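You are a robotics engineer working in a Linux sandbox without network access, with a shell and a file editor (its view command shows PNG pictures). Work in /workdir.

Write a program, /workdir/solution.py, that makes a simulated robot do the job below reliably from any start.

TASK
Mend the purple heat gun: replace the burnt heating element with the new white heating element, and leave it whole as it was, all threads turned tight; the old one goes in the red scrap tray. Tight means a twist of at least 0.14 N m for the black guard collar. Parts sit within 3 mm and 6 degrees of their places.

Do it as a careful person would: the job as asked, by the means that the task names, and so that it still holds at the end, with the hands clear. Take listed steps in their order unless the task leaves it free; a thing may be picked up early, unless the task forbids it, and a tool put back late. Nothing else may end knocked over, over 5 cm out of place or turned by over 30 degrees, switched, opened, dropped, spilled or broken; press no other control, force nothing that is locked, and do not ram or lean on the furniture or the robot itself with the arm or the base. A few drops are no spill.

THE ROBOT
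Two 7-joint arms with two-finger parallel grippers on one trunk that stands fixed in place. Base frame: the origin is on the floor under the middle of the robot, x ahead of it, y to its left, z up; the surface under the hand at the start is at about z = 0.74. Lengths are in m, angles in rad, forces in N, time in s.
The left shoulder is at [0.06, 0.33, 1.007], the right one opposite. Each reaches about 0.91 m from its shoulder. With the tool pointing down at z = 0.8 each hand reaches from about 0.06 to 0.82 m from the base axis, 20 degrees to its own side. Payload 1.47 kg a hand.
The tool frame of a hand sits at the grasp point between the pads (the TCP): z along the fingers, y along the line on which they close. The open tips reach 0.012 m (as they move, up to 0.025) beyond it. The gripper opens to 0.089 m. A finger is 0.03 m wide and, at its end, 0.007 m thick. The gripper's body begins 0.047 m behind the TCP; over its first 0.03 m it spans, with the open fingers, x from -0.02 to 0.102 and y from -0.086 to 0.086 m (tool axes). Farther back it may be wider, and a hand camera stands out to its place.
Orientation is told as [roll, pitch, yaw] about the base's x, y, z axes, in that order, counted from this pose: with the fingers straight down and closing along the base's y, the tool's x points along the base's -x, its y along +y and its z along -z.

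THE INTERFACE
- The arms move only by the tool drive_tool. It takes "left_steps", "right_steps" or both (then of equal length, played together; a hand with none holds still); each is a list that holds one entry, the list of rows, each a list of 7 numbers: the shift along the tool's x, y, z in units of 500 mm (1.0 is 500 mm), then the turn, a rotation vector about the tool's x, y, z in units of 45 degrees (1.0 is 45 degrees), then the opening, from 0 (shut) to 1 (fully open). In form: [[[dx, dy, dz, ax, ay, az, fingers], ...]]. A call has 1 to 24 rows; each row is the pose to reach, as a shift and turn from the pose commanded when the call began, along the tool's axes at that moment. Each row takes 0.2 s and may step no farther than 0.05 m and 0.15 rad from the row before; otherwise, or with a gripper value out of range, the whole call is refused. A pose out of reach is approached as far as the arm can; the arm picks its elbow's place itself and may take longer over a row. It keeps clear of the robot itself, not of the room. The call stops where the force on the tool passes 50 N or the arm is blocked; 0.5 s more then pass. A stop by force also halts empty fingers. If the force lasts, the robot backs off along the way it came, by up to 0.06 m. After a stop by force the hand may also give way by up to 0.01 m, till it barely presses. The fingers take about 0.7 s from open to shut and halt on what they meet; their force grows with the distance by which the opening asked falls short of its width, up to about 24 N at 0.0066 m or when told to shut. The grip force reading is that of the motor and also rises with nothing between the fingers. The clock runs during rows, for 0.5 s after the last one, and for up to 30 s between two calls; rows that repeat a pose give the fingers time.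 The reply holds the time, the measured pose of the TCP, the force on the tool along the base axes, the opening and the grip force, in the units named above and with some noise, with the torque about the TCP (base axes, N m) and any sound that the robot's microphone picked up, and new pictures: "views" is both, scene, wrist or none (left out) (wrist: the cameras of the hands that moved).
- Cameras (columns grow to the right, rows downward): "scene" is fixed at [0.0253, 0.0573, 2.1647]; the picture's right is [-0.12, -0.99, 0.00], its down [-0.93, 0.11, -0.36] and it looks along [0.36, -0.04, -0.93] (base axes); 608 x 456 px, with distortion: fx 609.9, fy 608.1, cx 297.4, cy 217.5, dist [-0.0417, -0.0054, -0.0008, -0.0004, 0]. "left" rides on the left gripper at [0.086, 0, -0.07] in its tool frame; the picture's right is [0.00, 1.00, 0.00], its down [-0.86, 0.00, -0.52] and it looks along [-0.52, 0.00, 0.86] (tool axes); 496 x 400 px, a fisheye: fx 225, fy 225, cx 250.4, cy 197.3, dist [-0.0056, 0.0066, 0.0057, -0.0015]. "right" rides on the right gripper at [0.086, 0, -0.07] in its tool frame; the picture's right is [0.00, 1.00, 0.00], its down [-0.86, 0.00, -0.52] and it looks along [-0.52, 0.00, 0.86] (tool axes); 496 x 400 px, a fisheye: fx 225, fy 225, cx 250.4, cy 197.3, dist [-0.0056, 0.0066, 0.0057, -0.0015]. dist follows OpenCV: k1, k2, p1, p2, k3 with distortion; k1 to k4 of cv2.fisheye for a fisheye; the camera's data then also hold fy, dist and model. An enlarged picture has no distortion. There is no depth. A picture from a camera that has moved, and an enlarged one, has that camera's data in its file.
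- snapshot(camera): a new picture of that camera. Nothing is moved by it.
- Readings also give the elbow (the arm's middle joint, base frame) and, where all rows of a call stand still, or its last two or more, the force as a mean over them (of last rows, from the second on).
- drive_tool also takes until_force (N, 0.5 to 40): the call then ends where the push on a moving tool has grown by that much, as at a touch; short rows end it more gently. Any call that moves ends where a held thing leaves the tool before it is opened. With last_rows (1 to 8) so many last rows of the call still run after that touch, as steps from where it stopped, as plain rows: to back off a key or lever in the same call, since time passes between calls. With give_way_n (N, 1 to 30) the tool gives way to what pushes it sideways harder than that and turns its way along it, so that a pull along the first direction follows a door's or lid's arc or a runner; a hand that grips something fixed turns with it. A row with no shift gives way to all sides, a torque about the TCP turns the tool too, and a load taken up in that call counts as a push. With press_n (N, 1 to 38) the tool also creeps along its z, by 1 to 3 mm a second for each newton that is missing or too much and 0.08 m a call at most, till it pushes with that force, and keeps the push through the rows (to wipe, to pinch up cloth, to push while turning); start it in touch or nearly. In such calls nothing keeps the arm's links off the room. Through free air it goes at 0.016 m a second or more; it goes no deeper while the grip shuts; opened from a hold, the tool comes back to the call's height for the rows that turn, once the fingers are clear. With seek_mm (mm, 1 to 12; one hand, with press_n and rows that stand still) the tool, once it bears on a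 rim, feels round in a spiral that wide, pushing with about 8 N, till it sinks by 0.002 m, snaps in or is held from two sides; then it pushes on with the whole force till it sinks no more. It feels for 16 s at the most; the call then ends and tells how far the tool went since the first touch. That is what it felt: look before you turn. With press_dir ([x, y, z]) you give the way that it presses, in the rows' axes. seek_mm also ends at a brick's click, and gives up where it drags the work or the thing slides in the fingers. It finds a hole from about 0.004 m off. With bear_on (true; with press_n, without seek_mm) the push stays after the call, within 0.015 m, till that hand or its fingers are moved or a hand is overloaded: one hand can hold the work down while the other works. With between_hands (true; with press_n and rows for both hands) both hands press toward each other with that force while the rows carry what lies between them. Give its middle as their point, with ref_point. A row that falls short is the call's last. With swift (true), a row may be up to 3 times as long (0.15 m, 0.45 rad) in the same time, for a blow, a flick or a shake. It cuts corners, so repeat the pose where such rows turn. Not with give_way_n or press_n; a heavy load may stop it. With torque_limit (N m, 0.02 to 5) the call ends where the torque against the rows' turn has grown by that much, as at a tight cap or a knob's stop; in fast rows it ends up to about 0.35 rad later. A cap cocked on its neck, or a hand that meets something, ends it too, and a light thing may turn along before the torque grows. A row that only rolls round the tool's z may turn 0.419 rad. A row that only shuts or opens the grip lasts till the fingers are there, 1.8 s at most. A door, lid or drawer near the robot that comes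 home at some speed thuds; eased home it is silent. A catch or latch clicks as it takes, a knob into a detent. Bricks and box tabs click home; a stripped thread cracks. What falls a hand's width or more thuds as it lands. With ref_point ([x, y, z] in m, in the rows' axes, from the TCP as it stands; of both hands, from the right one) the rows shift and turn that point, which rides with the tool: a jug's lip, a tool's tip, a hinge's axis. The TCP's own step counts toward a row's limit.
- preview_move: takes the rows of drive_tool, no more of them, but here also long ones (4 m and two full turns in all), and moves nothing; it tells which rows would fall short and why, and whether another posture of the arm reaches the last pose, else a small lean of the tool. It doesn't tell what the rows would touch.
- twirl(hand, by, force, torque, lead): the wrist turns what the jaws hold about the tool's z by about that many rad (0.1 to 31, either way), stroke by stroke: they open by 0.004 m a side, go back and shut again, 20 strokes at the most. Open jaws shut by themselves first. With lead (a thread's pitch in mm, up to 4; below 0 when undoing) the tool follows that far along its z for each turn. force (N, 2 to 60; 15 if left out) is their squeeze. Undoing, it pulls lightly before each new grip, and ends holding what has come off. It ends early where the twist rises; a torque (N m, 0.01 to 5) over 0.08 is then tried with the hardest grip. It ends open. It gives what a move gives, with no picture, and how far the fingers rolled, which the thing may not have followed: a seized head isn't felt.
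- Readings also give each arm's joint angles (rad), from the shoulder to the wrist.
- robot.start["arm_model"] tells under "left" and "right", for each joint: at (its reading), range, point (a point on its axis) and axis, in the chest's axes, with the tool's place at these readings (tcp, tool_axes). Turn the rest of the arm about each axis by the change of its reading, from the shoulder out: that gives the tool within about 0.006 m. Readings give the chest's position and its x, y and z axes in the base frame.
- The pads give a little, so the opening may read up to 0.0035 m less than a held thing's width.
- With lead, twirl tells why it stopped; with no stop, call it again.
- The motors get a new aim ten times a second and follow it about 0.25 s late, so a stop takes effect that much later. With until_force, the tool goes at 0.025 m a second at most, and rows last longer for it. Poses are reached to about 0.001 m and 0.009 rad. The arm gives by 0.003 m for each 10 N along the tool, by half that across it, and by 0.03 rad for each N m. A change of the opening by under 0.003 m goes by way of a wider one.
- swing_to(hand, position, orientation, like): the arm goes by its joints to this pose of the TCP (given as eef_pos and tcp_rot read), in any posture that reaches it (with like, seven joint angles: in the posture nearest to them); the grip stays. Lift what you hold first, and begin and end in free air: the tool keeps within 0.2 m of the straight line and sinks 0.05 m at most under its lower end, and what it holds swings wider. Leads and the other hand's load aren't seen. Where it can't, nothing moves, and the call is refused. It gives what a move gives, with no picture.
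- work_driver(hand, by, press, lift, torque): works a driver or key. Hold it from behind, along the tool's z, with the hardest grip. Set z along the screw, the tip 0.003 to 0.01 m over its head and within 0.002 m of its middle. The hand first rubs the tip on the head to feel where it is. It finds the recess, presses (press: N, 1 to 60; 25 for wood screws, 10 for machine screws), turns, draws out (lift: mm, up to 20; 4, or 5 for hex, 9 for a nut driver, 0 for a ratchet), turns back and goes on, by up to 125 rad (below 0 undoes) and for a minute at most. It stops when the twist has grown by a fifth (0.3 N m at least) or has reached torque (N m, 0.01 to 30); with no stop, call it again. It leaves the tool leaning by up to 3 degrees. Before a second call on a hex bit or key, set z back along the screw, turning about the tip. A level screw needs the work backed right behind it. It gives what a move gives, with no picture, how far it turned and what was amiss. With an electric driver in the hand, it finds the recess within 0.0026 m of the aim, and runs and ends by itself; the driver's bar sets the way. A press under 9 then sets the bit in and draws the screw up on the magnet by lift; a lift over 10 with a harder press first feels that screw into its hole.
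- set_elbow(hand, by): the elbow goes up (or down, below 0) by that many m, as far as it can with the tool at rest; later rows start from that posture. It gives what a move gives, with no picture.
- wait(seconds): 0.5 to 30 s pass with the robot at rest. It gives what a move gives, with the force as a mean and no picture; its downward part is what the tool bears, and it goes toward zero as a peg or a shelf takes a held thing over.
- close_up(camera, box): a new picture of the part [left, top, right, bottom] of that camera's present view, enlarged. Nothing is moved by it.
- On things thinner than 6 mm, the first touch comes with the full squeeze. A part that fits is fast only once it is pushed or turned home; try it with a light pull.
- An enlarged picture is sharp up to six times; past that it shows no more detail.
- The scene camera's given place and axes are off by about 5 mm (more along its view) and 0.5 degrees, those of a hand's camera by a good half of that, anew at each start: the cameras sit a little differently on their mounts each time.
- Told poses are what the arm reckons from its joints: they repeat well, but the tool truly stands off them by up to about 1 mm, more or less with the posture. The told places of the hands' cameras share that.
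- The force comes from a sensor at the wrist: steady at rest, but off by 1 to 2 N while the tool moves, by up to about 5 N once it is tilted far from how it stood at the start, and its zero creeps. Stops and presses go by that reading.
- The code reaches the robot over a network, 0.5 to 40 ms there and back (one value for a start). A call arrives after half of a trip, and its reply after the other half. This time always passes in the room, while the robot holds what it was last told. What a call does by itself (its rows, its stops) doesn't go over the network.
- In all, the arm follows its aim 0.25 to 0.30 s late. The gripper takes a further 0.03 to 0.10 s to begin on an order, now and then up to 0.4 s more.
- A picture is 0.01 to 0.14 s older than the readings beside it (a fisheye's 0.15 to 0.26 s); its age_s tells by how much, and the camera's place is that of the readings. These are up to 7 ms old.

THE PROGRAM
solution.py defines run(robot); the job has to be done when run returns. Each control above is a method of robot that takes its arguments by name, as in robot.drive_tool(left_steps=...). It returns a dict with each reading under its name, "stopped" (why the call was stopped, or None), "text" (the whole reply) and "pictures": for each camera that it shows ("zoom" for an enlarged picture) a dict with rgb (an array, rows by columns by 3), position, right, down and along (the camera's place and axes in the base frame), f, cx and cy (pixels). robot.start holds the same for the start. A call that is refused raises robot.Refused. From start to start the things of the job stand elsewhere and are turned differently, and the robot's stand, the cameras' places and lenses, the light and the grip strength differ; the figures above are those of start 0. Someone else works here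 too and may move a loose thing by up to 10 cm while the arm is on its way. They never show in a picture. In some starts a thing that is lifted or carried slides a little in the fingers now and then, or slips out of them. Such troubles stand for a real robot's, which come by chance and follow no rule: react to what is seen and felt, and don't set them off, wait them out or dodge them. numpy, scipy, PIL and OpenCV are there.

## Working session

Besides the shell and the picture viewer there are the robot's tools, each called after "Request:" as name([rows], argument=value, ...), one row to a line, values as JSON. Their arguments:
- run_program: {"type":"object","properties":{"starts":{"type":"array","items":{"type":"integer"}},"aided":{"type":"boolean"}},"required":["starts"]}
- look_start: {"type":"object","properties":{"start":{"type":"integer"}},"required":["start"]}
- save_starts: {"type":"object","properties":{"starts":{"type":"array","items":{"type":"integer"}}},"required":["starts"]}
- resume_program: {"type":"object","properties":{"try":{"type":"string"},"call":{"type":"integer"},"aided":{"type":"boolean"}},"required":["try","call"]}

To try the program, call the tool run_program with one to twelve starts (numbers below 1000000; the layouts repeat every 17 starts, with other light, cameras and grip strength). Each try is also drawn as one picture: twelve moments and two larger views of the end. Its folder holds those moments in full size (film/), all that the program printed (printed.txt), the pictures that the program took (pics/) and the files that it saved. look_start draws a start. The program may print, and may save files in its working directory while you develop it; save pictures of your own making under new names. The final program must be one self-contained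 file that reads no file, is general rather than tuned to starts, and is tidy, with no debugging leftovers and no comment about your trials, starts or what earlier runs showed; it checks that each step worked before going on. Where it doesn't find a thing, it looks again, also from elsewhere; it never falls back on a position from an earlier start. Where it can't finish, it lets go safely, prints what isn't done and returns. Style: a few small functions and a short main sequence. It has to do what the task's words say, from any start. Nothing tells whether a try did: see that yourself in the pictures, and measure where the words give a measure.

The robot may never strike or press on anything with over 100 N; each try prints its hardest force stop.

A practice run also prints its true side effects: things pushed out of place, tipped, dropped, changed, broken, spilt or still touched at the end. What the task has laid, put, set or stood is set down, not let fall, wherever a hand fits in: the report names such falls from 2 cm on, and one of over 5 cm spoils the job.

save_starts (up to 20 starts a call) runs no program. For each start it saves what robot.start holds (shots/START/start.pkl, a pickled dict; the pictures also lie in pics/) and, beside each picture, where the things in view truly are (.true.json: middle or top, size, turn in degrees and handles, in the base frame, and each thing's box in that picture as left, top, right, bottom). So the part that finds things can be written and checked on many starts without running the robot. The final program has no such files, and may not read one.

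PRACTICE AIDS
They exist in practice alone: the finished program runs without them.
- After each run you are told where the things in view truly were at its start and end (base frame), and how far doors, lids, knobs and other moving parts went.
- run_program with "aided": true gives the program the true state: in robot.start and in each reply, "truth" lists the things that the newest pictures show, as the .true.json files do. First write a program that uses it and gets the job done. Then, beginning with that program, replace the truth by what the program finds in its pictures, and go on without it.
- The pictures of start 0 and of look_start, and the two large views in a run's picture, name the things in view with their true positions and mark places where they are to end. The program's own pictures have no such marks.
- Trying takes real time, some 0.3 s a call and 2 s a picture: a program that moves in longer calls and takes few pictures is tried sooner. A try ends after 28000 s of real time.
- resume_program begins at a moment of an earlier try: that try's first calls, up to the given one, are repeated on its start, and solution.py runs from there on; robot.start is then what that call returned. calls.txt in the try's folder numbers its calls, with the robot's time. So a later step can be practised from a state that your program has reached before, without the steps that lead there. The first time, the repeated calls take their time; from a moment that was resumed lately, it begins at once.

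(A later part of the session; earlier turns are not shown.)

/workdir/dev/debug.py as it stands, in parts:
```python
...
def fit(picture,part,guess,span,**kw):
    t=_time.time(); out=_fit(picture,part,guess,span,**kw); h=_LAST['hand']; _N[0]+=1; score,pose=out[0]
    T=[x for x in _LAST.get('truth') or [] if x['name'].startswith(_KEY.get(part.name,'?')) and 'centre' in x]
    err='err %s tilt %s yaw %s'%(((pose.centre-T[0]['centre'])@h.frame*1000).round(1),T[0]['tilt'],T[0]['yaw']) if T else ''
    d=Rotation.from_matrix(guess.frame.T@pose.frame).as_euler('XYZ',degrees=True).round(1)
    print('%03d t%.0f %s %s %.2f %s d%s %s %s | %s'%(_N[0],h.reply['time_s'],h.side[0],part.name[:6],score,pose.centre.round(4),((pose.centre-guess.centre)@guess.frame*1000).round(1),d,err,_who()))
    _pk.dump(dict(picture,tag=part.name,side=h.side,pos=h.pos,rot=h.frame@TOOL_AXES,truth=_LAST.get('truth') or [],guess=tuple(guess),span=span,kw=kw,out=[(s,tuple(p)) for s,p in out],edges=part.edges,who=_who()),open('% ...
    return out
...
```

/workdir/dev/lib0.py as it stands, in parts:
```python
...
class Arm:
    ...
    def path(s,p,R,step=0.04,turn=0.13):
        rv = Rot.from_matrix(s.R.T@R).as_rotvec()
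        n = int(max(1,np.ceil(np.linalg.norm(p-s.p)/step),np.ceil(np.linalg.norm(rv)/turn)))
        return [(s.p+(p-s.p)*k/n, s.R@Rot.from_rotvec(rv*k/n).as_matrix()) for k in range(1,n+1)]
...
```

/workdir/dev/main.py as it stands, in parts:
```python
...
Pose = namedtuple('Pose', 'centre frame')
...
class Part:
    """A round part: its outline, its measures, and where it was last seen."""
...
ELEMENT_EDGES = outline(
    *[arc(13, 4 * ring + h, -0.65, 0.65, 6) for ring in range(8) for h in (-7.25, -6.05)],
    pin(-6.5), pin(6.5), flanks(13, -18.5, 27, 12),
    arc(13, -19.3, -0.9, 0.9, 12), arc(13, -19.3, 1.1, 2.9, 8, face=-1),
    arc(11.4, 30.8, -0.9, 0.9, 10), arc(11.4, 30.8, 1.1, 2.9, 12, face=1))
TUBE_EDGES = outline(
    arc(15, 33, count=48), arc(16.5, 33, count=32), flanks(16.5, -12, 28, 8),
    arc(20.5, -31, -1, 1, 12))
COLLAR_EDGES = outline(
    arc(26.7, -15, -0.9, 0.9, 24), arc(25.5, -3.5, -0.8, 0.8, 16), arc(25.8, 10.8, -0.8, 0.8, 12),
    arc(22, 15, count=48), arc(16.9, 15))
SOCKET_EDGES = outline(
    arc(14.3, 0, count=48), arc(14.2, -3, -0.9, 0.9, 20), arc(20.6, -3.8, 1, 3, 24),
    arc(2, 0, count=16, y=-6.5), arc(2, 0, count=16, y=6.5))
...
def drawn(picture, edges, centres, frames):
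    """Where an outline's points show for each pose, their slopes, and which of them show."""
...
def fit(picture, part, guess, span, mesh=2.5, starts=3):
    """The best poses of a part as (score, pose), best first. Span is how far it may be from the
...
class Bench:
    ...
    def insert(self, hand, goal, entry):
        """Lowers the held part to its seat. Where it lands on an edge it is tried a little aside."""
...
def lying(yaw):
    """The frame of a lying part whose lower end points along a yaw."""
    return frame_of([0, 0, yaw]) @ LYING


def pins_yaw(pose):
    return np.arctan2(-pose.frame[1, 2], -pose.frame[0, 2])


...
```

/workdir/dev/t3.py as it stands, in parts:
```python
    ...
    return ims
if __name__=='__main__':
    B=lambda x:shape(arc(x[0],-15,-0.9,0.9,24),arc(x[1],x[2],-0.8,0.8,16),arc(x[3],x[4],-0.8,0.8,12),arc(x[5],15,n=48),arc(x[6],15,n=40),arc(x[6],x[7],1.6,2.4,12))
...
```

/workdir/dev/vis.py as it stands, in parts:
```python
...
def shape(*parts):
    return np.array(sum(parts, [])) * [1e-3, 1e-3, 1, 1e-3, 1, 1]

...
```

Request:
run_program(starts=[7], aided=true)

```text
start 7: the program ran to its end; ended at 263 s after 163 calls; force stops 0; side effects: none; picture: runs/013_start7/film.png
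truly, at the start (base frame, m): steel nozzle tube middle [0.595, -0.03, 0.899], turned -90.0 degrees; white heating element middle [0.671, 0.193, 0.753], turned 47.0 degrees; black guard collar middle [0.595, -0.03, 0.87], turned -90.0 degrees; burnt heating element middle [0.595, -0.03, 0.89], turned -90.0 degrees; red scrap tray top [0.585, -0.325, 0.744], turned -90.0 degrees; spares block middle [0.585, 0.18, 0.749], turned -90.0 degrees; purple heat gun middle [0.595, -0.087, 0.81], turned -90.0 degrees
truly, at the end (base frame, m): steel nozzle tube middle [0.595, -0.03, 0.899], turned -90.0 degrees; white heating element middle [0.671, 0.193, 0.753], turned 47.0 degrees; black guard collar middle [0.595, -0.03, 0.87], turned -90.0 degrees; burnt heating element middle [0.595, -0.03, 0.89], turned -90.0 degrees; red scrap tray top [0.585, -0.325, 0.744], turned -90.0 degrees; red scrap tray middle [0.585, -0.325, 0.757], turned -90.0 degrees; black tool battery middle [0.805, -0.45, 0.766], turned -76.0 degrees; purple heat gun middle [0.595, -0.087, 0.81], turned -90.0 degrees
0 yaw 47.0 | search<lay_out_new
   swing r [ 0.32 -0.42  1.1 ] [ 0.    0.   -0.93] 8s j3 was 0.1 [-0.2 -0.7 -0.1  2.2 -0.1  1.6 -2.4] home<use<nearest<search<lay_out_new
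   swing l [0.637 0.133 1.025] [0.   0.   2.27] 18s j3 was -0.1 [ 0.3  0.5  0.   1.2  0.   1.4 -0.5] search<lay_out_new
026 t210 l white  0.51 [0.76  0.027 0.753] d[  0.  -93.3 -83.8] [83.9  0.   0. ] err [-184.4   40.2   -0.6] tilt 90 yaw 47.0 | search<lay_out_new
   swing l [0.32 0.42 1.1 ] [0.   0.   0.93] 8s j3 was 0.0 [-0.2 -0.7 -0.1  2.2 -0.1  1.6 -2.4] home<use<nearest<search<lay_out_new
   swing r [ 0.637 -0.133  1.025] [ 0.    0.   -2.27] 19s j3 was -0.1 [ 0.3  0.5  0.1  1.2 -0.   1.4 -0.5] search<lay_out_new
027 t223 r white  0.41 [ 0.624 -0.019  0.753] d[ -0.  100.5  52.3] [-176.4    0.     0. ] err [192.8 101.    0.3] tilt 90 yaw 47.0 | search<lay_out_new
   swing r [ 0.32 -0.42  1.1 ] [ 0.    0.   -0.93] 9s j3 was 0.1 [-0.2 -0.7 -0.1  2.2 -0.1  1.6 -2.5] home<use<nearest<search<lay_out_new
   swing l [0.456 0.36  1.025] [0.   0.   2.68] 19s j3 was -0.1 [-0.1 -0.3  0.   2.2  0.   1.3 -0.5] search<lay_out_new
028 t237 l white  0.38 [0.31  0.245 0.753] d[  -0.  -115.3  146.4] [-66.5   0.    0. ] err [345.7 115.9   0.9] tilt 90 yaw 47.0 | search<lay_out_new
   swing l [0.669 0.36  1.025] [0.   0.   2.65] 7s j3 was 0.0 [-0.1  0.5  0.   1.2 -0.   1.4 -0.5] search<lay_out_new
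029 t243 l white  0.57 [0.766 0.241 0.753] d[   0.  -118.6  -89.4] [177.6   0.    0. ] err [-60.7 -87.6  -0.2] tilt 90 yaw 47.0 | search<lay_out_new
   swing l [0.32 0.42 1.1 ] [0.   0.   0.93] 8s j3 was 0.0 [-0.2 -0.7 -0.1  2.2 -0.1  1.6 -2.5] home<use<nearest<search<lay_out_new
   swing r [ 0.456 -0.36   1.025] [ 0.    0.   -2.68] 25s j3 was -0.1 [-0.1 -0.3  0.   2.2  0.   1.3 -0.5] search<lay_out_new
030 t257 r white  0.28 [ 0.583 -0.403  0.753] d[   0.   -43.2 -126.1] [-94.2   0.    0. ] err [344.2 494.8  -0.7] tilt 90 yaw 47.0 | search<lay_out_new
   swing r [ 0.669 -0.36   1.025] [ 0.    0.   -2.65] 6s j3 was 0.0 [-0.1  0.5  0.   1.2 -0.   1.4 -0.5] search<lay_out_new
031 t263 r white  0.32 [ 0.646 -0.372  0.753] d[ -0.  -12.2  30.6] [-178.1    0.     0. ] err [289.9 485.9  -0.6] tilt 90 yaw 47.0 | search<lay_out_new
TROUBLE ('the white element is not to be seen',) search<lay_out_new
Gave up: the white element is not to be seen. Not done: lay out the white element; unscrew the collar; take off the tube; put the burnt element in the tray; plug in the white element; put the tube back; screw the collar tight
```

```bash
cd /workdir; head -70 runs/013_start7/printed.txt | cut -c1-220; cat dev/pm.py; sed -n 1,200p dev/tv.py | grep -n "def " 
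```

```text
   patch is_red 0.0206 [ 0.586 -0.332  0.76 ]
   patch is_red 0.0196 [ 0.59  -0.328  0.76 ]
   patch is_purple 0.0072 [ 0.585 -0.087  0.81 ]
   patch is_purple 0.0068 [ 0.601 -0.072  0.81 ]
   swing l [0.32 0.42 1.1 ] [0.   0.   0.93] 5s j3 was -0.3 [-0.2 -0.7 -0.1  2.2 -0.1  1.6 -2.4] home<use<nearest<survey
   swing r [ 0.495 -0.057  1.1  ] [0.   0.   0.16] 8s j3 was -0.4 [ 0.6  0.1 -0.   1.5 -0.   1.5 -2.7] survey
001 t10 r tube 1.40 [ 0.602 -0.03   0.895] d[16.9 56.8 -4. ] [-0.  0.  0.] err [ 6.5 -0.7 -3.9] tilt 0 yaw -90.0 | see<survey
   swing r [ 0.32 -0.42  1.1 ] [ 0.    0.   -0.93] 5s j3 was -0.0 [-0.2 -0.7 -0.1  2.2 -0.1  1.6 -2.4] home<use<survey
   swing l [ 0.622 -0.03   1.032] [ 0.   -0.79  0.  ] 14s j3 was -0.1 [ 0.5  0.3  0.1  1.8 -0.9  0.6 -1.9] calibrate<survey
002 t21 l tube 1.39 [ 0.593 -0.031  0.902] d[-9.  -1.3  3.3] [-0.  0.  0.] err [ 0.6 -1.   4.1] tilt 0 yaw -90.0 | see<calibrate<survey
003 t23 l tube 1.45 [ 0.594 -0.032  0.902] d[-7.8 -2.4  3. ] [-0.  0.  0.] err [ 0.5 -1.   3.7] tilt 0 yaw -90.0 | see<calibrate<survey
004 t26 l tube 1.50 [ 0.592 -0.03   0.902] d[-9.1 -0.1  2.8] [-0.  0.  0.] err [ 0.3 -1.   3.7] tilt 0 yaw -90.0 | see<calibrate<survey
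005 t29 l tube 1.48 [ 0.596 -0.031  0.903] d[-5.5 -1.5  4. ] [-0.  0.  0.] err [ 1.  -1.2  4. ] tilt 0 yaw -90.0 | see<calibrate<survey
006 t34 l tube 1.60 [ 0.596 -0.029  0.903] d[-5.2  0.6  3.9] [-0.  0.  0.] err [ 0.9 -1.4  3.9] tilt 0 yaw -90.0 | see<calibrate<survey
007 t38 l tube 1.53 [ 0.594 -0.029  0.903] d[-7.9  1.   4. ] [-0.  0.  0.] err [ 1.3 -1.4  4. ] tilt 0 yaw -90.0 | see<calibrate<survey
   cal left [ 0.595 -0.03   0.932] [-0.6  1.1 -4. ] [0.01 0.14 0.11]
   swing l [0.32 0.42 1.1 ] [0.   0.   0.93] 9s j3 was -0.2 [-0.2 -0.7 -0.1  2.2 -0.1  1.6 -2.5] home<use<survey
   swing r [ 0.615 -0.03   1.032] [ 0.   -0.79  0.  ] 37s j3 was -0.1 [ 0.5  0.1  0.1  2.  -0.9  0.5 -1.9] calibrate<survey
008 t53 r tube 1.45 [ 0.592 -0.031  0.901] d[-3.  -1.5  2.5] [-0.  0.  0.] err [-0.5 -1.4  4. ] tilt 0 yaw -90.0 | see<calibrate<survey
009 t56 r tube 1.46 [ 0.592 -0.029  0.901] d[-2.9  1.2  2.1] [-0.  0.  0.] err [-0.9 -0.7  3.8] tilt 0 yaw -90.0 | see<calibrate<survey
010 t59 r tube 1.47 [ 0.593 -0.033  0.901] d[-2.2 -3.   2.1] [-0.  0.  0.] err [-0.9 -1.5  3.9] tilt 0 yaw -90.0 | see<calibrate<survey
011 t62 r tube 1.44 [ 0.596 -0.031  0.904] d[ 0.9 -0.9  5.4] [-0.  0.  0.] err [ 0.8 -0.7  5.4] tilt 0 yaw -90.0 | see<calibrate<survey
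012 t66 r tube 1.58 [ 0.596 -0.029  0.904] d[1.  0.8 5.2] [-0.  0.  0.] err [-1.   0.8  5.2] tilt 0 yaw -90.0 | see<calibrate<survey
013 t71 r tube 1.64 [ 0.598 -0.029  0.904] d[2.8 0.6 5.1] [-0.  0.  0.] err [-2.6 -1.1  5.1] tilt 0 yaw -90.0 | see<calibrate<survey
   cal right [ 0.597 -0.03   0.931] [ 1.5  1.  -5.3] [ 0.03  0.18 -0.11]
   swing r [ 0.32 -0.42  1.1 ] [ 0.    0.   -0.93] 10s j3 was -0.0 [-0.2 -0.7 -0.1  2.2 -0.1  1.6 -2.4] home<use<nearest<search<lay_out_new
   swing l [0.496 0.05  1.025] [0.   0.   0.03] 40s j3 was -0.1 [ 0.5  0.1  0.   1.7 -0.   1.3 -2.5] search<lay_out_new
014 t86 l white  0.49 [0.621 0.024 0.753] d[   0.   -26.1 -124.2] [-89.   0.   0.] err [ -55.4 -167.7    0.2] tilt 90 yaw 47.0 | search<lay_out_new
   swing l [0.456 0.12  1.025] [0.   0.   0.11] 6s j3 was 0.0 [ 0.5 -0.1  0.   2.  -0.   1.3 -2.5] search<lay_out_new
015 t92 l white  0.45 [0.597 0.023 0.753] d[   0.   -96.6 -140.7] [-79.4   0.    0. ] err [ -93.4 -159.6    0.5] tilt 90 yaw 47.0 | search<lay_out_new
   swing l [0.32 0.42 1.1 ] [0.   0.   0.93] 8s j3 was 0.0 [-0.2 -0.7 -0.1  2.2 -0.1  1.6 -2.5] home<use<nearest<search<lay_out_new
   swing r [ 0.456 -0.12   1.025] [ 0.    0.   -0.11] 24s j3 was -0.1 [ 0.5 -0.1  0.   2.   0.   1.3 -2.5] search<lay_out_new
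016 t105 r white  0.37 [ 0.549 -0.16   0.753] d[  0.  -39.6 -92.9] [-1.1  0.   0. ] err [ -81.8 -363.9   -1.5] tilt 90 yaw 47.0 | search<lay_out_new
   swing r [ 0.32 -0.42  1.1 ] [ 0.    0.   -0.93] 6s j3 was 0.0 [-0.2 -0.7 -0.1  2.2 -0.1  1.6 -2.4] home<use<nearest<search<lay_out_new
   swing l [0.637 0.133 1.025] [0.   0.   0.27] 15s j3 was -0.1 [ 0.3  0.5 -0.   1.2  0.   1.4 -2.6] search<lay_out_new
017 t115 l white  0.51 [0.784 0.02  0.753] d[   0.   -99.7 -108. ] [79.8  0.   0. ] err [  63.9 -196.6    0.3] tilt 90 yaw 47.0 | search<lay_out_new
   swing l [0.32 0.42 1.1 ] [0.   0.   0.93] 6s j3 was -0.0 [-0.2 -0.7 -0.1  2.2 -0.1  1.6 -2.5] home<use<nearest<search<lay_out_new
   swing r [ 0.637 -0.133  1.025] [ 0.    0.   -0.27] 16s j3 was -0.1 [ 0.4  0.5 -0.   1.2  0.   1.4 -2.5] search<lay_out_new
018 t126 r white  0.59 [ 0.615 -0.065  0.753] d[-0.  54.6 61.3] [-0.7  0.   0. ] err [  15.7 -263.9    0.2] tilt 90 yaw 47.0 | search<lay_out_new
   swing r [ 0.32 -0.42  1.1 ] [ 0.    0.   -0.93] 9s j3 was -0.0 [-0.2 -0.7 -0.1  2.2 -0.1  1.6 -2.5] home<use<nearest<search<lay_out_new
   swing l [0.456 0.36  1.025] [0.   0.   0.68] 18s j3 was -0.1 [ 0.1 -0.3 -0.2  2.2 -0.   1.3 -2.5] search<lay_out_new
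019 t139 l white  0.27 [0.586 0.222 0.753] d[   0.  -138.1 -129.6] [-87.9   0.    0. ] err [-48.2  75.7   0.7] tilt 90 yaw 47.0 | search<lay_out_new
   swing l [0.669 0.36  1.025] [0.   0.   0.65] 6s j3 was -0.2 [-0.   0.5 -0.1  1.2  0.   1.4 -2.6] search<lay_out_new
020 t145 l white  0.42 [0.735 0.358 0.753] d[  0.   -1.6 -58.7] [2.6 0.  0. ] err [151.5  92.2  -0.9] tilt 90 yaw 47.0 | search<lay_out_new
   swing l [0.32 0.42 1.1 ] [0.   0.   0.93] 8s j3 was -0.1 [-0.2 -0.7 -0.1  2.2 -0.1  1.6 -2.5] home<use<nearest<search<lay_out_new
   swing r [ 0.456 -0.36   1.025] [ 0.    0.   -0.68] 22s j3 was -0.1 [ 0.1 -0.3 -0.2  2.1 -0.   1.3 -2.5] search<lay_out_new
021 t158 r white  0.25 [ 0.525 -0.36   0.753] d[  0.   -0.3 -69. ] [-2.9  0.   0. ] err [ 232.2 -522.9   -0.6] tilt 90 yaw 47.0 | search<lay_out_new
   swing r [ 0.669 -0.36   1.025] [ 0.    0.   -0.65] 7s j3 was -0.2 [-0.   0.5 -0.   1.2  0.   1.4 -2.6] search<lay_out_new
022 t165 r white  0.33 [ 0.668 -0.353  0.753] d[-0.   6.9  8.8] [179.9   0.    0. ] err [ 326.5 -437.7    0. ] tilt 90 yaw 47.0 | search<lay_out_new
   swing r [ 0.32 -0.42  1.1 ] [ 0.    0.   -0.93] 8s j3 was -0.0 [-0.2 -0.7 -0.1  2.2 -0.1  1.6 -2.5] home<use<nearest<search<lay_out_new
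   swing l [0.496 0.05  1.025] [0.   0.   2.03] 25s j3 was -0.1 [ 0.5  0.1  0.   1.7 -0.   1.3 -0.5] search<lay_out_new
023 t178 l white  0.41 [0.562 0.181 0.753] d[  0.  130.8 -65.6] [0.8 0.  0. ] err [ 38.  102.9  -0.5] tilt 90 yaw 47.0 | search<lay_out_new
   swing l [0.456 0.12  1.025] [0.   0.   2.11] 6s j3 was 0.0 [ 0.5 -0.1  0.   2.   0.   1.3 -0.5] search<lay_out_new
024 t184 l white  0.41 [0.601 0.002 0.753] d[   0.  -117.7 -144.2] [-87.7   0.    0. ] err [-127.1  158.6    0.1] tilt 90 yaw 47.0 | search<lay_out_new
   swing l [0.32 0.42 1.1 ] [0.   0.   0.93] 8s j3 was 0.0 [-0.2 -0.7 -0.1  2.2 -0.1  1.6 -2.5] home<use<nearest<search<lay_out_new
   swing r [ 0.456 -0.12   1.025] [ 0.    0.   -2.11] 24s j3 was -0.1 [ 0.4 -0.1  0.1  2.   0.   1.3 -0.5] search<lay_out_new
025 t197 r white  0.40 [ 0.571 -0.015  0.753] d[   0.   104.8 -114.2] [-4.6  0.   0. ] err [230.   22.4   0. ] tilt 90 yaw 47.0 | search<lay_out_new
   swing r [ 0.32 -0.42  1.1 ] [ 0.    0.   -0.93] 8s j3 was 0.1 [-0.2 -0.7 -0.1  2.2 -0.1  1.6 -2.4] home<use<nearest<search<lay_out_new
   swing l [0.637 0.133 1.025] [0.   0.   2.27] 18s j3 was -0.1 [ 0.3  0.5  0.   1.2  0.   1.4 -0.5] search<lay_out_new
026 t210 l white  0.51 [0.76  0.027 0.753] d[  0.  -93.3 -83.8] [83.9  0.   0. ] err [-184.4   40.2   -0.6] tilt 90 yaw 47.0 | search<lay_out_new
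   swing l [0.32 0.42 1.1 ] [0.   0.   0.93] 8s j3 was 0.0 [-0.2 -0.7 -0.1  2.2 -0.1  1.6 -2.4] home<use<nearest<search<lay_out_new
   swing r [ 0.637 -0.133  1.025] [ 0.    0.   -2.27] 19s j3 was -0.1 [ 0.3  0.5  0.1  1.2 -0.   1.4 -0.5] search<lay_out_new
027 t223 r white  0.41 [ 0.624 -0.019  0.753] d[ -0.  100.5  52.3] [-176.4    0.     0. ] err [192.8 101.    0.3] tilt 90 yaw 47.0 | search<lay_out_new
   swing r [ 0.32 -0.42  1.1 ] [ 0.    0.   -0.93] 9s j3 was 0.1 [-0.2 -0.7 -0.1  2.2 -0.1  1.6 -2.5] home<use<nearest<search<lay_out_new
   swing l [0.456 0.36  1.025] [0.   0.   2.68] 19s j3 was -0.1 [-0.1 -0.3  0.   2.2  0.   1.3 -0.5] search<lay_out_new
028 t237 l white  0.38 [0.31  0.245 0.753] d[  -0.  -115.3  146.4] [-66.5   0.    0. ] err [345.7 115.9   0.9] tilt 90 yaw 47.0 | search<lay_out_new
   swing l [0.669 0.36  1.025] [0.   0.   2.65] 7s j3 was 0.0 [-0.1  0.5  0.   1.2 -0.   1.4 -0.5] search<lay_out_new
029 t243 l white  0.57 [0.766 0.241 0.753] d[   0.  -118.6  -89.4] [177.6   0.    0. ] err [-60.7 -87.6  -0.2] tilt 90 yaw 47.0 | search<lay_out_new
   swing l [0.32 0.42 1.1 ] [0.   0.   0.93] 8s j3 was 0.0 [-0.2 -0.7 -0.1  2.2 -0.1  1.6 -2.5] home<use<nearest<search<lay_out_new
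   swing r [ 0.456 -0.36   1.025] [ 0.    0.   -2.68] 25s j3 was -0.1 [-0.1 -0.3  0.   2.2  0.   1.3 -0.5] search<lay_out_new
import sys,pickle
from PIL import Image, ImageDraw
out, cols, size, *files = sys.argv[1:]
cols=int(cols); size=int(size)
rows=(len(files)+cols-1)//cols
W=Image.new('RGB',(size*cols,size*rows))
for k,f in enumerate(files):
    p=pickle.load(open(f,'rb')); im=Image.fromarray(p['rgb']); sh=im.size
    s=size/max(im.size); im=im.resize((int(im.width*s),int(im.height*s)),Image.LANCZOS)
    ImageDraw.Draw(im).text((3,3),f.split('/')[-2][-7:]+' '+f.split('/')[-1][:-4]+' %dx%d f%d'%(*sh,p['f']),fill=(255,255,0))
    W.paste(im,((k%cols)*size,(k//cols)*size))
W.save(out)
5:def load(f,cal=None):
11:def draw(p,model,c,m,text='',k=1):
17:def mont(ims,cols,out='dev/m0.png'):
21:def calib(ps,ms,z=0.932,X0=None):
29:def cals(RIM=RIM,runs=('3','7','11')):
40:def pics(*tags): return [load(f,CAL[r]) for t in tags for r in CAL for f in sorted(glob.glob(f'runs/009_start{r}/???_{t}.pkl'))]
41:def nm(p): return p['file'].split('start')[1][:-4]
42:def eframe(p,name):
49:def pin(x): return flanks(1.75,-28.5,-22.5,5,x)+arc(0.6,-30.5,-0.6,0.6,6,x,1)+arc(0.7,-30.5,1.4,2.6,6,x,-1)+arc(1.75,-19.3,-0.7,0.7,5,x,-1)
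```

```bash
cd /workdir; python dev/pm.py dev/m0.png 3 500 runs/013_start7/{014,017,020,023,026,029}_white.pkl
```

```text
(no output)
```

View /workdir/dev/m0.png

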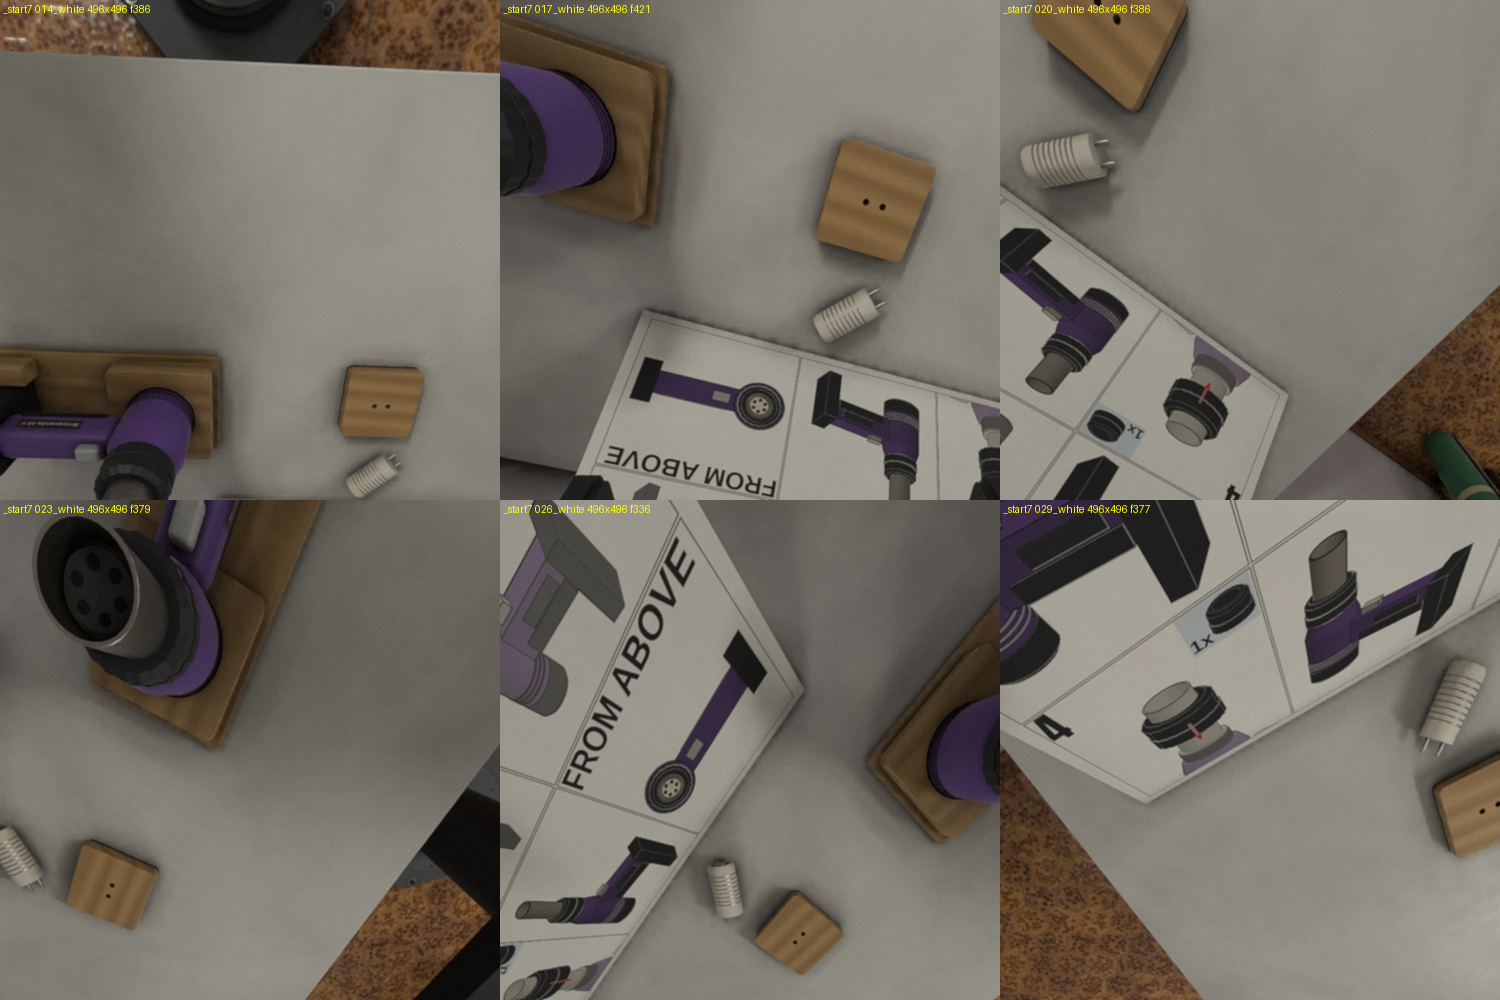

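```bash
cd /workdir; cat > dev/off.py <<'E'
import sys,pickle,glob,time
sys.path.insert(0,'/workdir/dev')
import numpy as np, cv2
np.set_printoptions(suppress=True,precision=3,linewidth=170)
import main as M
from main import *
def load(f):
    p=pickle.load(open(f,'rb')); p['file']=f; return p
def true(p,key):
    T=[x for x in p['truth'] if x['name'].startswith(key) and 'centre' in x]
    return T[0] if T else None
def part(name):
    return {'white':Part('white element',ELEMENT_EDGES,0.15,0.026,0.061,0,0),'burnt':Part('burnt element',ELEMENT_EDGES,0.15,0.026,0.061,0,0),
     'tube':Part('tube',TUBE_EDGES,0.15,0,0,0,0),'collar':Part('collar',COLLAR_EDGES,0.35,0,0,0,0),'socket':Part('socket',SOCKET_EDGES,0.15,0,0,0,0)}[name.split()[0]]
def draw(p,edges,poses,text='',size=500):
    k=size/max(p['rgb'].shape[:2]); im=cv2.resize(p['rgb'],None,fx=k,fy=k,interpolation=cv2.INTER_CUBIC)
    for pose,col in zip(poses,[(0,255,0),(255,0,0),(0,128,255),(255,255,0)]*9):
        px,_,sh=drawn(p,edges,pose[0][None],pose[1][None])
        for (u,v),s in zip(px[0],sh[0]):
            if s: cv2.circle(im,(int((u+.5)*k*8),int((v+.5)*k*8)),8,col,-1,cv2.LINE_AA,3)
    out=np.zeros((size,size,3),np.uint8); out[:im.shape[0],:im.shape[1]]=im[:size,:size]
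    cv2.putText(out,text,(3,14),0,0.45,(255,255,0),1); return out
def mont(ims,cols,out='/workdir/dev/m0.png'):
    ims=ims+[ims[0]*0]*(-len(ims)%cols)
    cv2.imwrite(out,np.vstack([np.hstack(ims[i:i+cols]) for i in range(0,len(ims),cols)])[...,::-1])
if __name__=='__main__':
    cols,size,*fs=sys.argv[1:]
    ims=[]
    for f in fs:
        p=load(f); ims.append(draw(p,p['edges'],[p['out'][0][1]],'%s %.2f %s'%(f[5:-4],p['out'][0][0],p['who'][:24]),int(size)))
    mont(ims,int(cols))
E
cat > dev/s1.py <<'E'
from off import *
for n in ('014','017','020','026','029'):
    p=load(f'/workdir/runs/013_start7/{n}_white.pkl'); T=true(p,'white'); 
    P=part('white')
    g=Pose(np.array(T['centre']),lying(np.radians(T['yaw'])))
    for gg in (g,Pose(g.centre,lying(np.radians(T['yaw']+180)))):
        o=fit(p,P,gg,[0,6,6,10,0,0]); print(n,round(o[0][0],2),o[0][1].centre,np.degrees(pins_yaw(o[0][1])),p['f']/np.linalg.norm(g.centre-p['position'])/1000)
E
cd dev; python s1.py; cd ..; cat dev/t6.py | head -40
```

```text
014 0.16 [0.664 0.194 0.753] 47.977735334951326 0.854334969418368
014 0.18 [0.671 0.201 0.753] -133.3834732306493 0.854334969418368
017 0.08 [0.667 0.198 0.753] 37.0048974466446 1.146113325094881
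017 0.15 [0.671 0.201 0.753] -138.22192754211986 1.146113325094881
020 0.19 [0.666 0.189 0.753] 53.70602129245182 1.0615213142168005
020 0.21 [0.672 0.197 0.753] -133.37839696177767 1.0615213142168005
026 0.3 [0.676 0.195 0.753] 38.65330324348459 0.9304133150560954
026 0.31 [0.672 0.191 0.753] -134.41023222308584 0.9304133150560954
029 0.23 [0.666 0.194 0.753] 47.79152214673244 1.0219349143129877
029 0.24 [0.665 0.193 0.753] -131.98679281453164 1.0219349143129877
from tv import *
ims=[]
for p in pics('tile'):
    e=np.array(p['T']['white']['centre']); t=time.time()
    s,c,m,q=fit(p,ELEMENT,e+[0.03,0.03,0],LYING,[0,150,150,180,0,0],keep=10,mesh=5,dbg=True); print(nm(p),round(s,2),(c-e)*1000,np.degrees(q[3:]),p['T']['white']['yaw'],time.time()-t)
    ims.append(draw(p,ELEMENT,c,m,nm(p)))
mont(ims,3)
```

```bash
cd /workdir; cat > dev/s1.py <<'E'
from off import *
ims=[]
for n in ('014','017','020','023','026','029'):
    p=load(f'/workdir/runs/013_start7/{n}_white.pkl'); T=true(p,'white'); 
    P=part('white')
    g=Pose(np.array(T['centre']),lying(np.radians(T['yaw']+90)))
    o=fit(p,P,g,[0,6,6,10,0,0]); print(n,round(o[0][0],2),o[0][1].centre,np.degrees(pins_yaw(o[0][1])),p['f']/np.linalg.norm(g.centre-p['position'])/1000, [round(s,2) for s,_ in p['out']])
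    ims.append(draw(p,P.edges,[o[0][1]]+[q for s,q in p['out']][:3]))
mont(ims,3)
E
cd dev; python s1.py; cd ..; grep -n "def fit" -A42 dev/vis.py
```

```text
014 0.43 [0.67  0.192 0.753] 136.48748147230387 0.854334969418368 [np.float64(0.49), np.float64(0.49), np.float64(0.49), np.float64(0.49), np.float64(0.44), np.float64(0.43), np.float64(0.43), np.float64(0.41), np.float64(0.41), np.float64(0.41)]
017 0.73 [0.668 0.192 0.753] 136.0120740157491 1.146113325094881 [np.float64(0.51), np.float64(0.45), np.float64(0.45), np.float64(0.41), np.float64(0.41), np.float64(0.4), np.float64(0.4), np.float64(0.4), np.float64(0.39), np.float64(0.37)]
020 0.89 [0.67  0.192 0.753] 136.59688124834375 1.0615213142168005 [np.float64(0.42), np.float64(0.42), np.float64(0.42), np.float64(0.41), np.float64(0.39), np.float64(0.39), np.float64(0.34), np.float64(0.31), np.float64(0.26), np.float64(0.26)]
023 0.47 [0.67  0.191 0.753] 138.8082188492386 0.8923699139032685 [np.float64(0.41), np.float64(0.41), np.float64(0.41), np.float64(0.4), np.float64(0.38), np.float64(0.38), np.float64(0.38), np.float64(0.37), np.float64(0.36), np.float64(0.28)]
026 0.15 [0.673 0.193 0.753] 135.43057037399774 0.9304133150560954 [np.float64(0.51), np.float64(0.51), np.float64(0.45), np.float64(0.43), np.float64(0.42), np.float64(0.42), np.float64(0.39), np.float64(0.38), np.float64(0.37), np.float64(0.28)]
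029 0.81 [0.671 0.19  0.753] 137.87707654752822 1.0219349143129877 [np.float64(0.57), np.float64(0.57), np.float64(0.5), np.float64(0.47), np.float64(0.46), np.float64(0.46), np.float64(0.46), np.float64(0.43), np.float64(0.43), np.float64(0.42)]
46:def fit(pic, model, centre, frame, span, keep=3, fine=0.7, mesh=2, dbg=False):
47-    unit = np.array([1e-3] * 3 + [np.pi / 180] * 3)
48-    span, step = span * unit, np.array([mesh] * 3 + [3 * mesh] * 2 + [40]) * unit
49-    pose = lambda q: (centre + q[:, :3] @ frame.T, frame @ Rot.from_euler('XYZ', q[:, 3:]).as_matrix())
50-    score = lambda field, q, thin: np.concatenate([match(pic, field, model[::thin], *pose(part)) for part in np.array_split(q, len(q) // 2000 + 1)])
51-    scale = pic['f'] / np.linalg.norm(centre - pic['position']) / 1000
52-    grid = np.stack(np.meshgrid(*[np.arange(-(s // d), s // d + 1) * d for s, d in zip(span, step)]), -1).reshape(-1, 6)
53-    fields = [edge_field(pic, b) for b in np.geomspace(max(0.4 * mesh * scale, fine), fine, 4)]
54-    grid = grid[np.argsort(-score(fields[0], grid, 5))]
55-    random, found = np.random.default_rng(0), []
56-    for _ in range(keep):
57-        if not len(grid): break
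58-        q, spread = grid[0], np.diag(np.minimum(span, step)) ** 2
59-        grid = grid[(abs(grid - q) / step).max(1) > 1.5]
60-        for field in fields:
61-            for _ in range(4):
62-                tries = np.clip(random.multivariate_normal(q, spread, 300), -span, span)
63-                s = score(field, tries, 1); best = tries[np.argsort(-s)[:30]]
64-                q, spread = best.mean(0), 0.3 * spread + 1.2 * np.cov(best.T)
65-        found.append((score(field, q[None], 1)[0], q))
66-    if dbg: print([(round(float(s),2),(q/unit).round().tolist()) for s,q in found])
67-    s, q = max(found, key=lambda f: f[0])
68-    c, m = pose(q[None])
69-    return s, c[0], m[0], q
```

View /workdir/dev/m0.png

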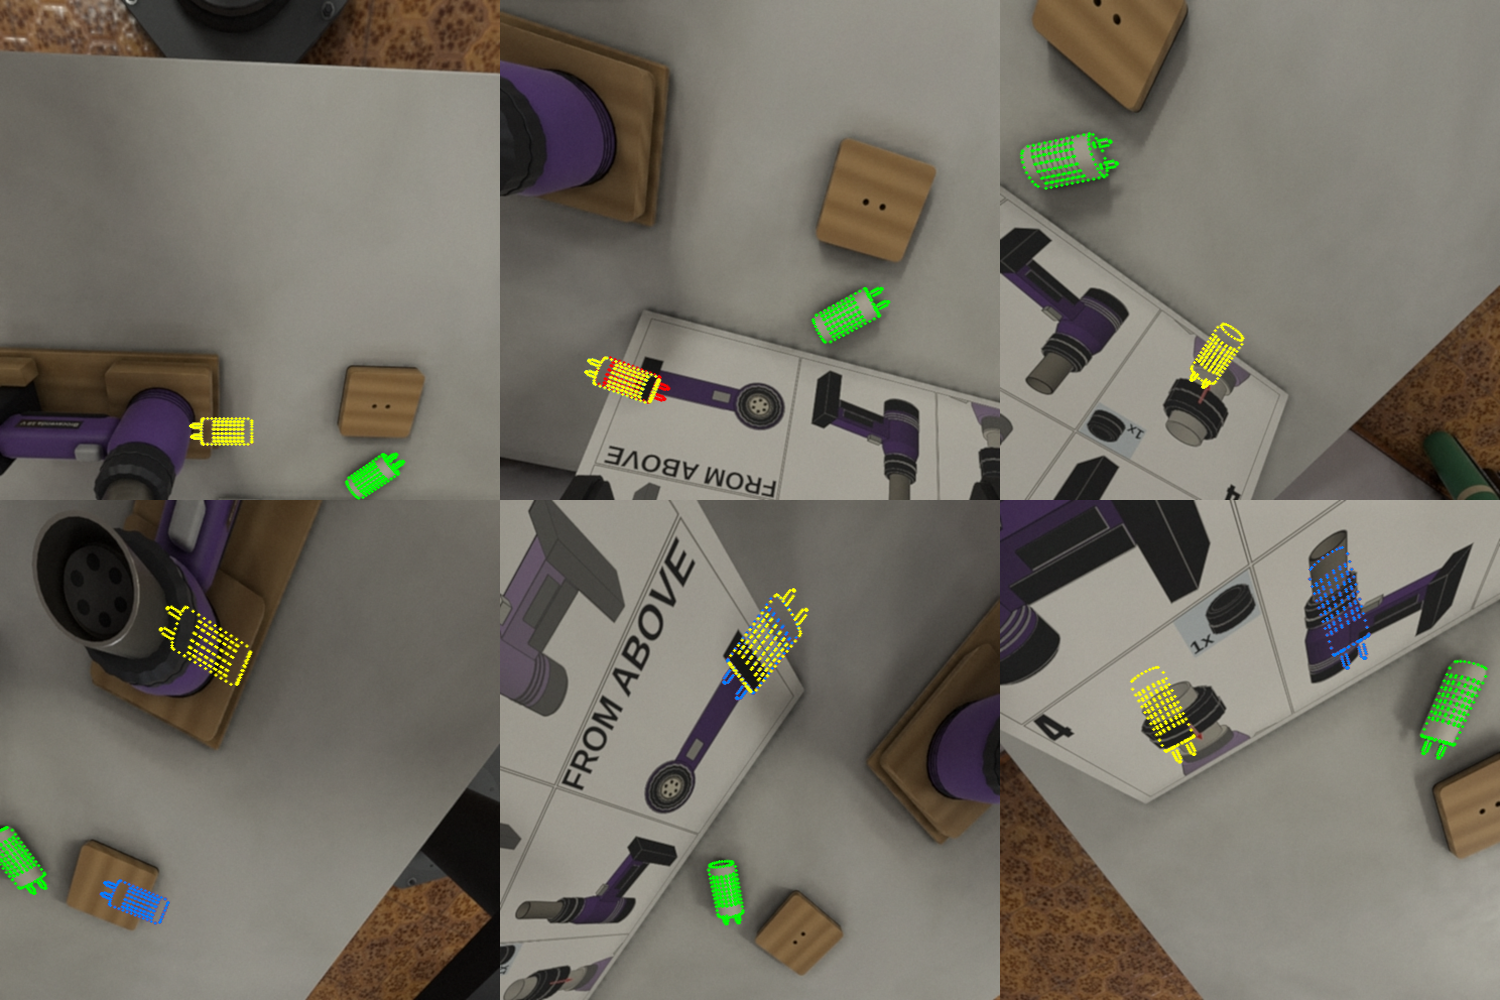

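```bash
cd /workdir; python - <<'E'
import pickle,numpy as np,cv2
np.set_printoptions(suppress=True,precision=2,linewidth=170)
ims=[]
for k in range(17):
    s=pickle.load(open(f'shots/{k}/start.pkl','rb')); p=s['pictures']['scene']
    print(k,np.array(p['position']),np.array(p['along']),round(p['f']),p['rgb'].shape,p.get('model'),np.array(p.get('dist')), np.array(s['chest position']))
    ims.append(cv2.resize(p['rgb'],(456,342),interpolation=cv2.INTER_AREA))
ims=ims[:16]
cv2.imwrite('dev/m1.png',np.vstack([np.hstack(ims[i:i+4]) for i in range(0,16,4)])[...,::-1])
E
```

```text
0 [0.03 0.06 2.16] [ 0.36 -0.04 -0.93] 610 (456, 608, 3) radial [-0.04 -0.01 -0.   -0.    0.  ] [0.   0.   1.01]
1 [0.1  0.8  1.47] [ 0.41 -0.71 -0.58] 588 (456, 608, 3) radial [-0.04 -0.01 -0.   -0.    0.  ] [-0.    0.    1.01]
2 [-0.01 -0.06  2.14] [ 0.33  0.06 -0.94] 610 (456, 608, 3) radial [-0.04 -0.01 -0.   -0.    0.  ] [ 0.   -0.    1.01]
3 [ 0.32 -0.63  1.51] [ 0.21  0.71 -0.67] 530 (456, 608, 3) radial [-0.04 -0.01 -0.   -0.    0.  ] [ 0.   -0.    1.01]
4 [0.15 0.72 1.18] [ 0.33 -0.9  -0.28] 610 (456, 608, 3) radial [-0.04 -0.01 -0.   -0.    0.  ] [ 0.   -0.    1.01]
5 [-0.12 -0.51  1.55] [ 0.63  0.45 -0.63] 610 (456, 608, 3) radial [-0.04 -0.01 -0.   -0.    0.  ] [-0.   -0.    1.01]
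6 [0.09 0.68 1.41] [ 0.52 -0.68 -0.52] 610 (456, 608, 3) radial [-0.04 -0.01 -0.   -0.    0.  ] [ 0.   -0.    1.01]
7 [0.22 0.14 1.81] [ 0.38 -0.11 -0.92] 600 (456, 608, 3) radial [-0.04 -0.01 -0.   -0.    0.  ] [0.   0.   1.01]
8 [0.2  0.09 1.86] [ 0.27 -0.04 -0.96] 555 (456, 608, 3) radial [-0.04 -0.01 -0.   -0.    0.  ] [ 0.   -0.    1.01]
9 [0.06 0.71 1.39] [ 0.48 -0.68 -0.55] 610 (456, 608, 3) radial [-0.04 -0.01 -0.   -0.    0.  ] [-0.    0.    1.01]
10 [0.19 0.13 1.82] [ 0.24 -0.06 -0.97] 531 (456, 608, 3) radial [-0.04 -0.01 -0.   -0.    0.  ] [0.   0.   1.01]
11 [ 0.21 -0.68  1.51] [ 0.46  0.57 -0.68] 560 (456, 608, 3) radial [-0.04 -0.01 -0.   -0.    0.  ] [-0.    0.    1.01]
12 [-0.04  0.88  1.6 ] [ 0.49 -0.67 -0.56] 610 (456, 608, 3) radial [-0.04 -0.01 -0.   -0.    0.  ] [ 0.   -0.    1.01]
13 [ 0.16 -0.72  1.44] [ 0.38  0.7  -0.6 ] 542 (456, 608, 3) radial [-0.04 -0.01 -0.   -0.    0.  ] [0.   0.   1.01]
14 [-0.07  0.12  2.16] [ 0.39  0.02 -0.92] 610 (456, 608, 3) radial [-0.04 -0.01 -0.   -0.    0.  ] [-0.   -0.    1.01]
15 [0.04 0.82 1.28] [ 0.52 -0.76 -0.38] 610 (456, 608, 3) radial [-0.04 -0.01 -0.   -0.    0.  ] [ 0.   -0.    1.01]
16 [0.14 0.55 1.46] [ 0.52 -0.59 -0.62] 547 (456, 608, 3) radial [-0.04 -0.01 -0.   -0.    0.  ] [0.   0.   1.01]
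```

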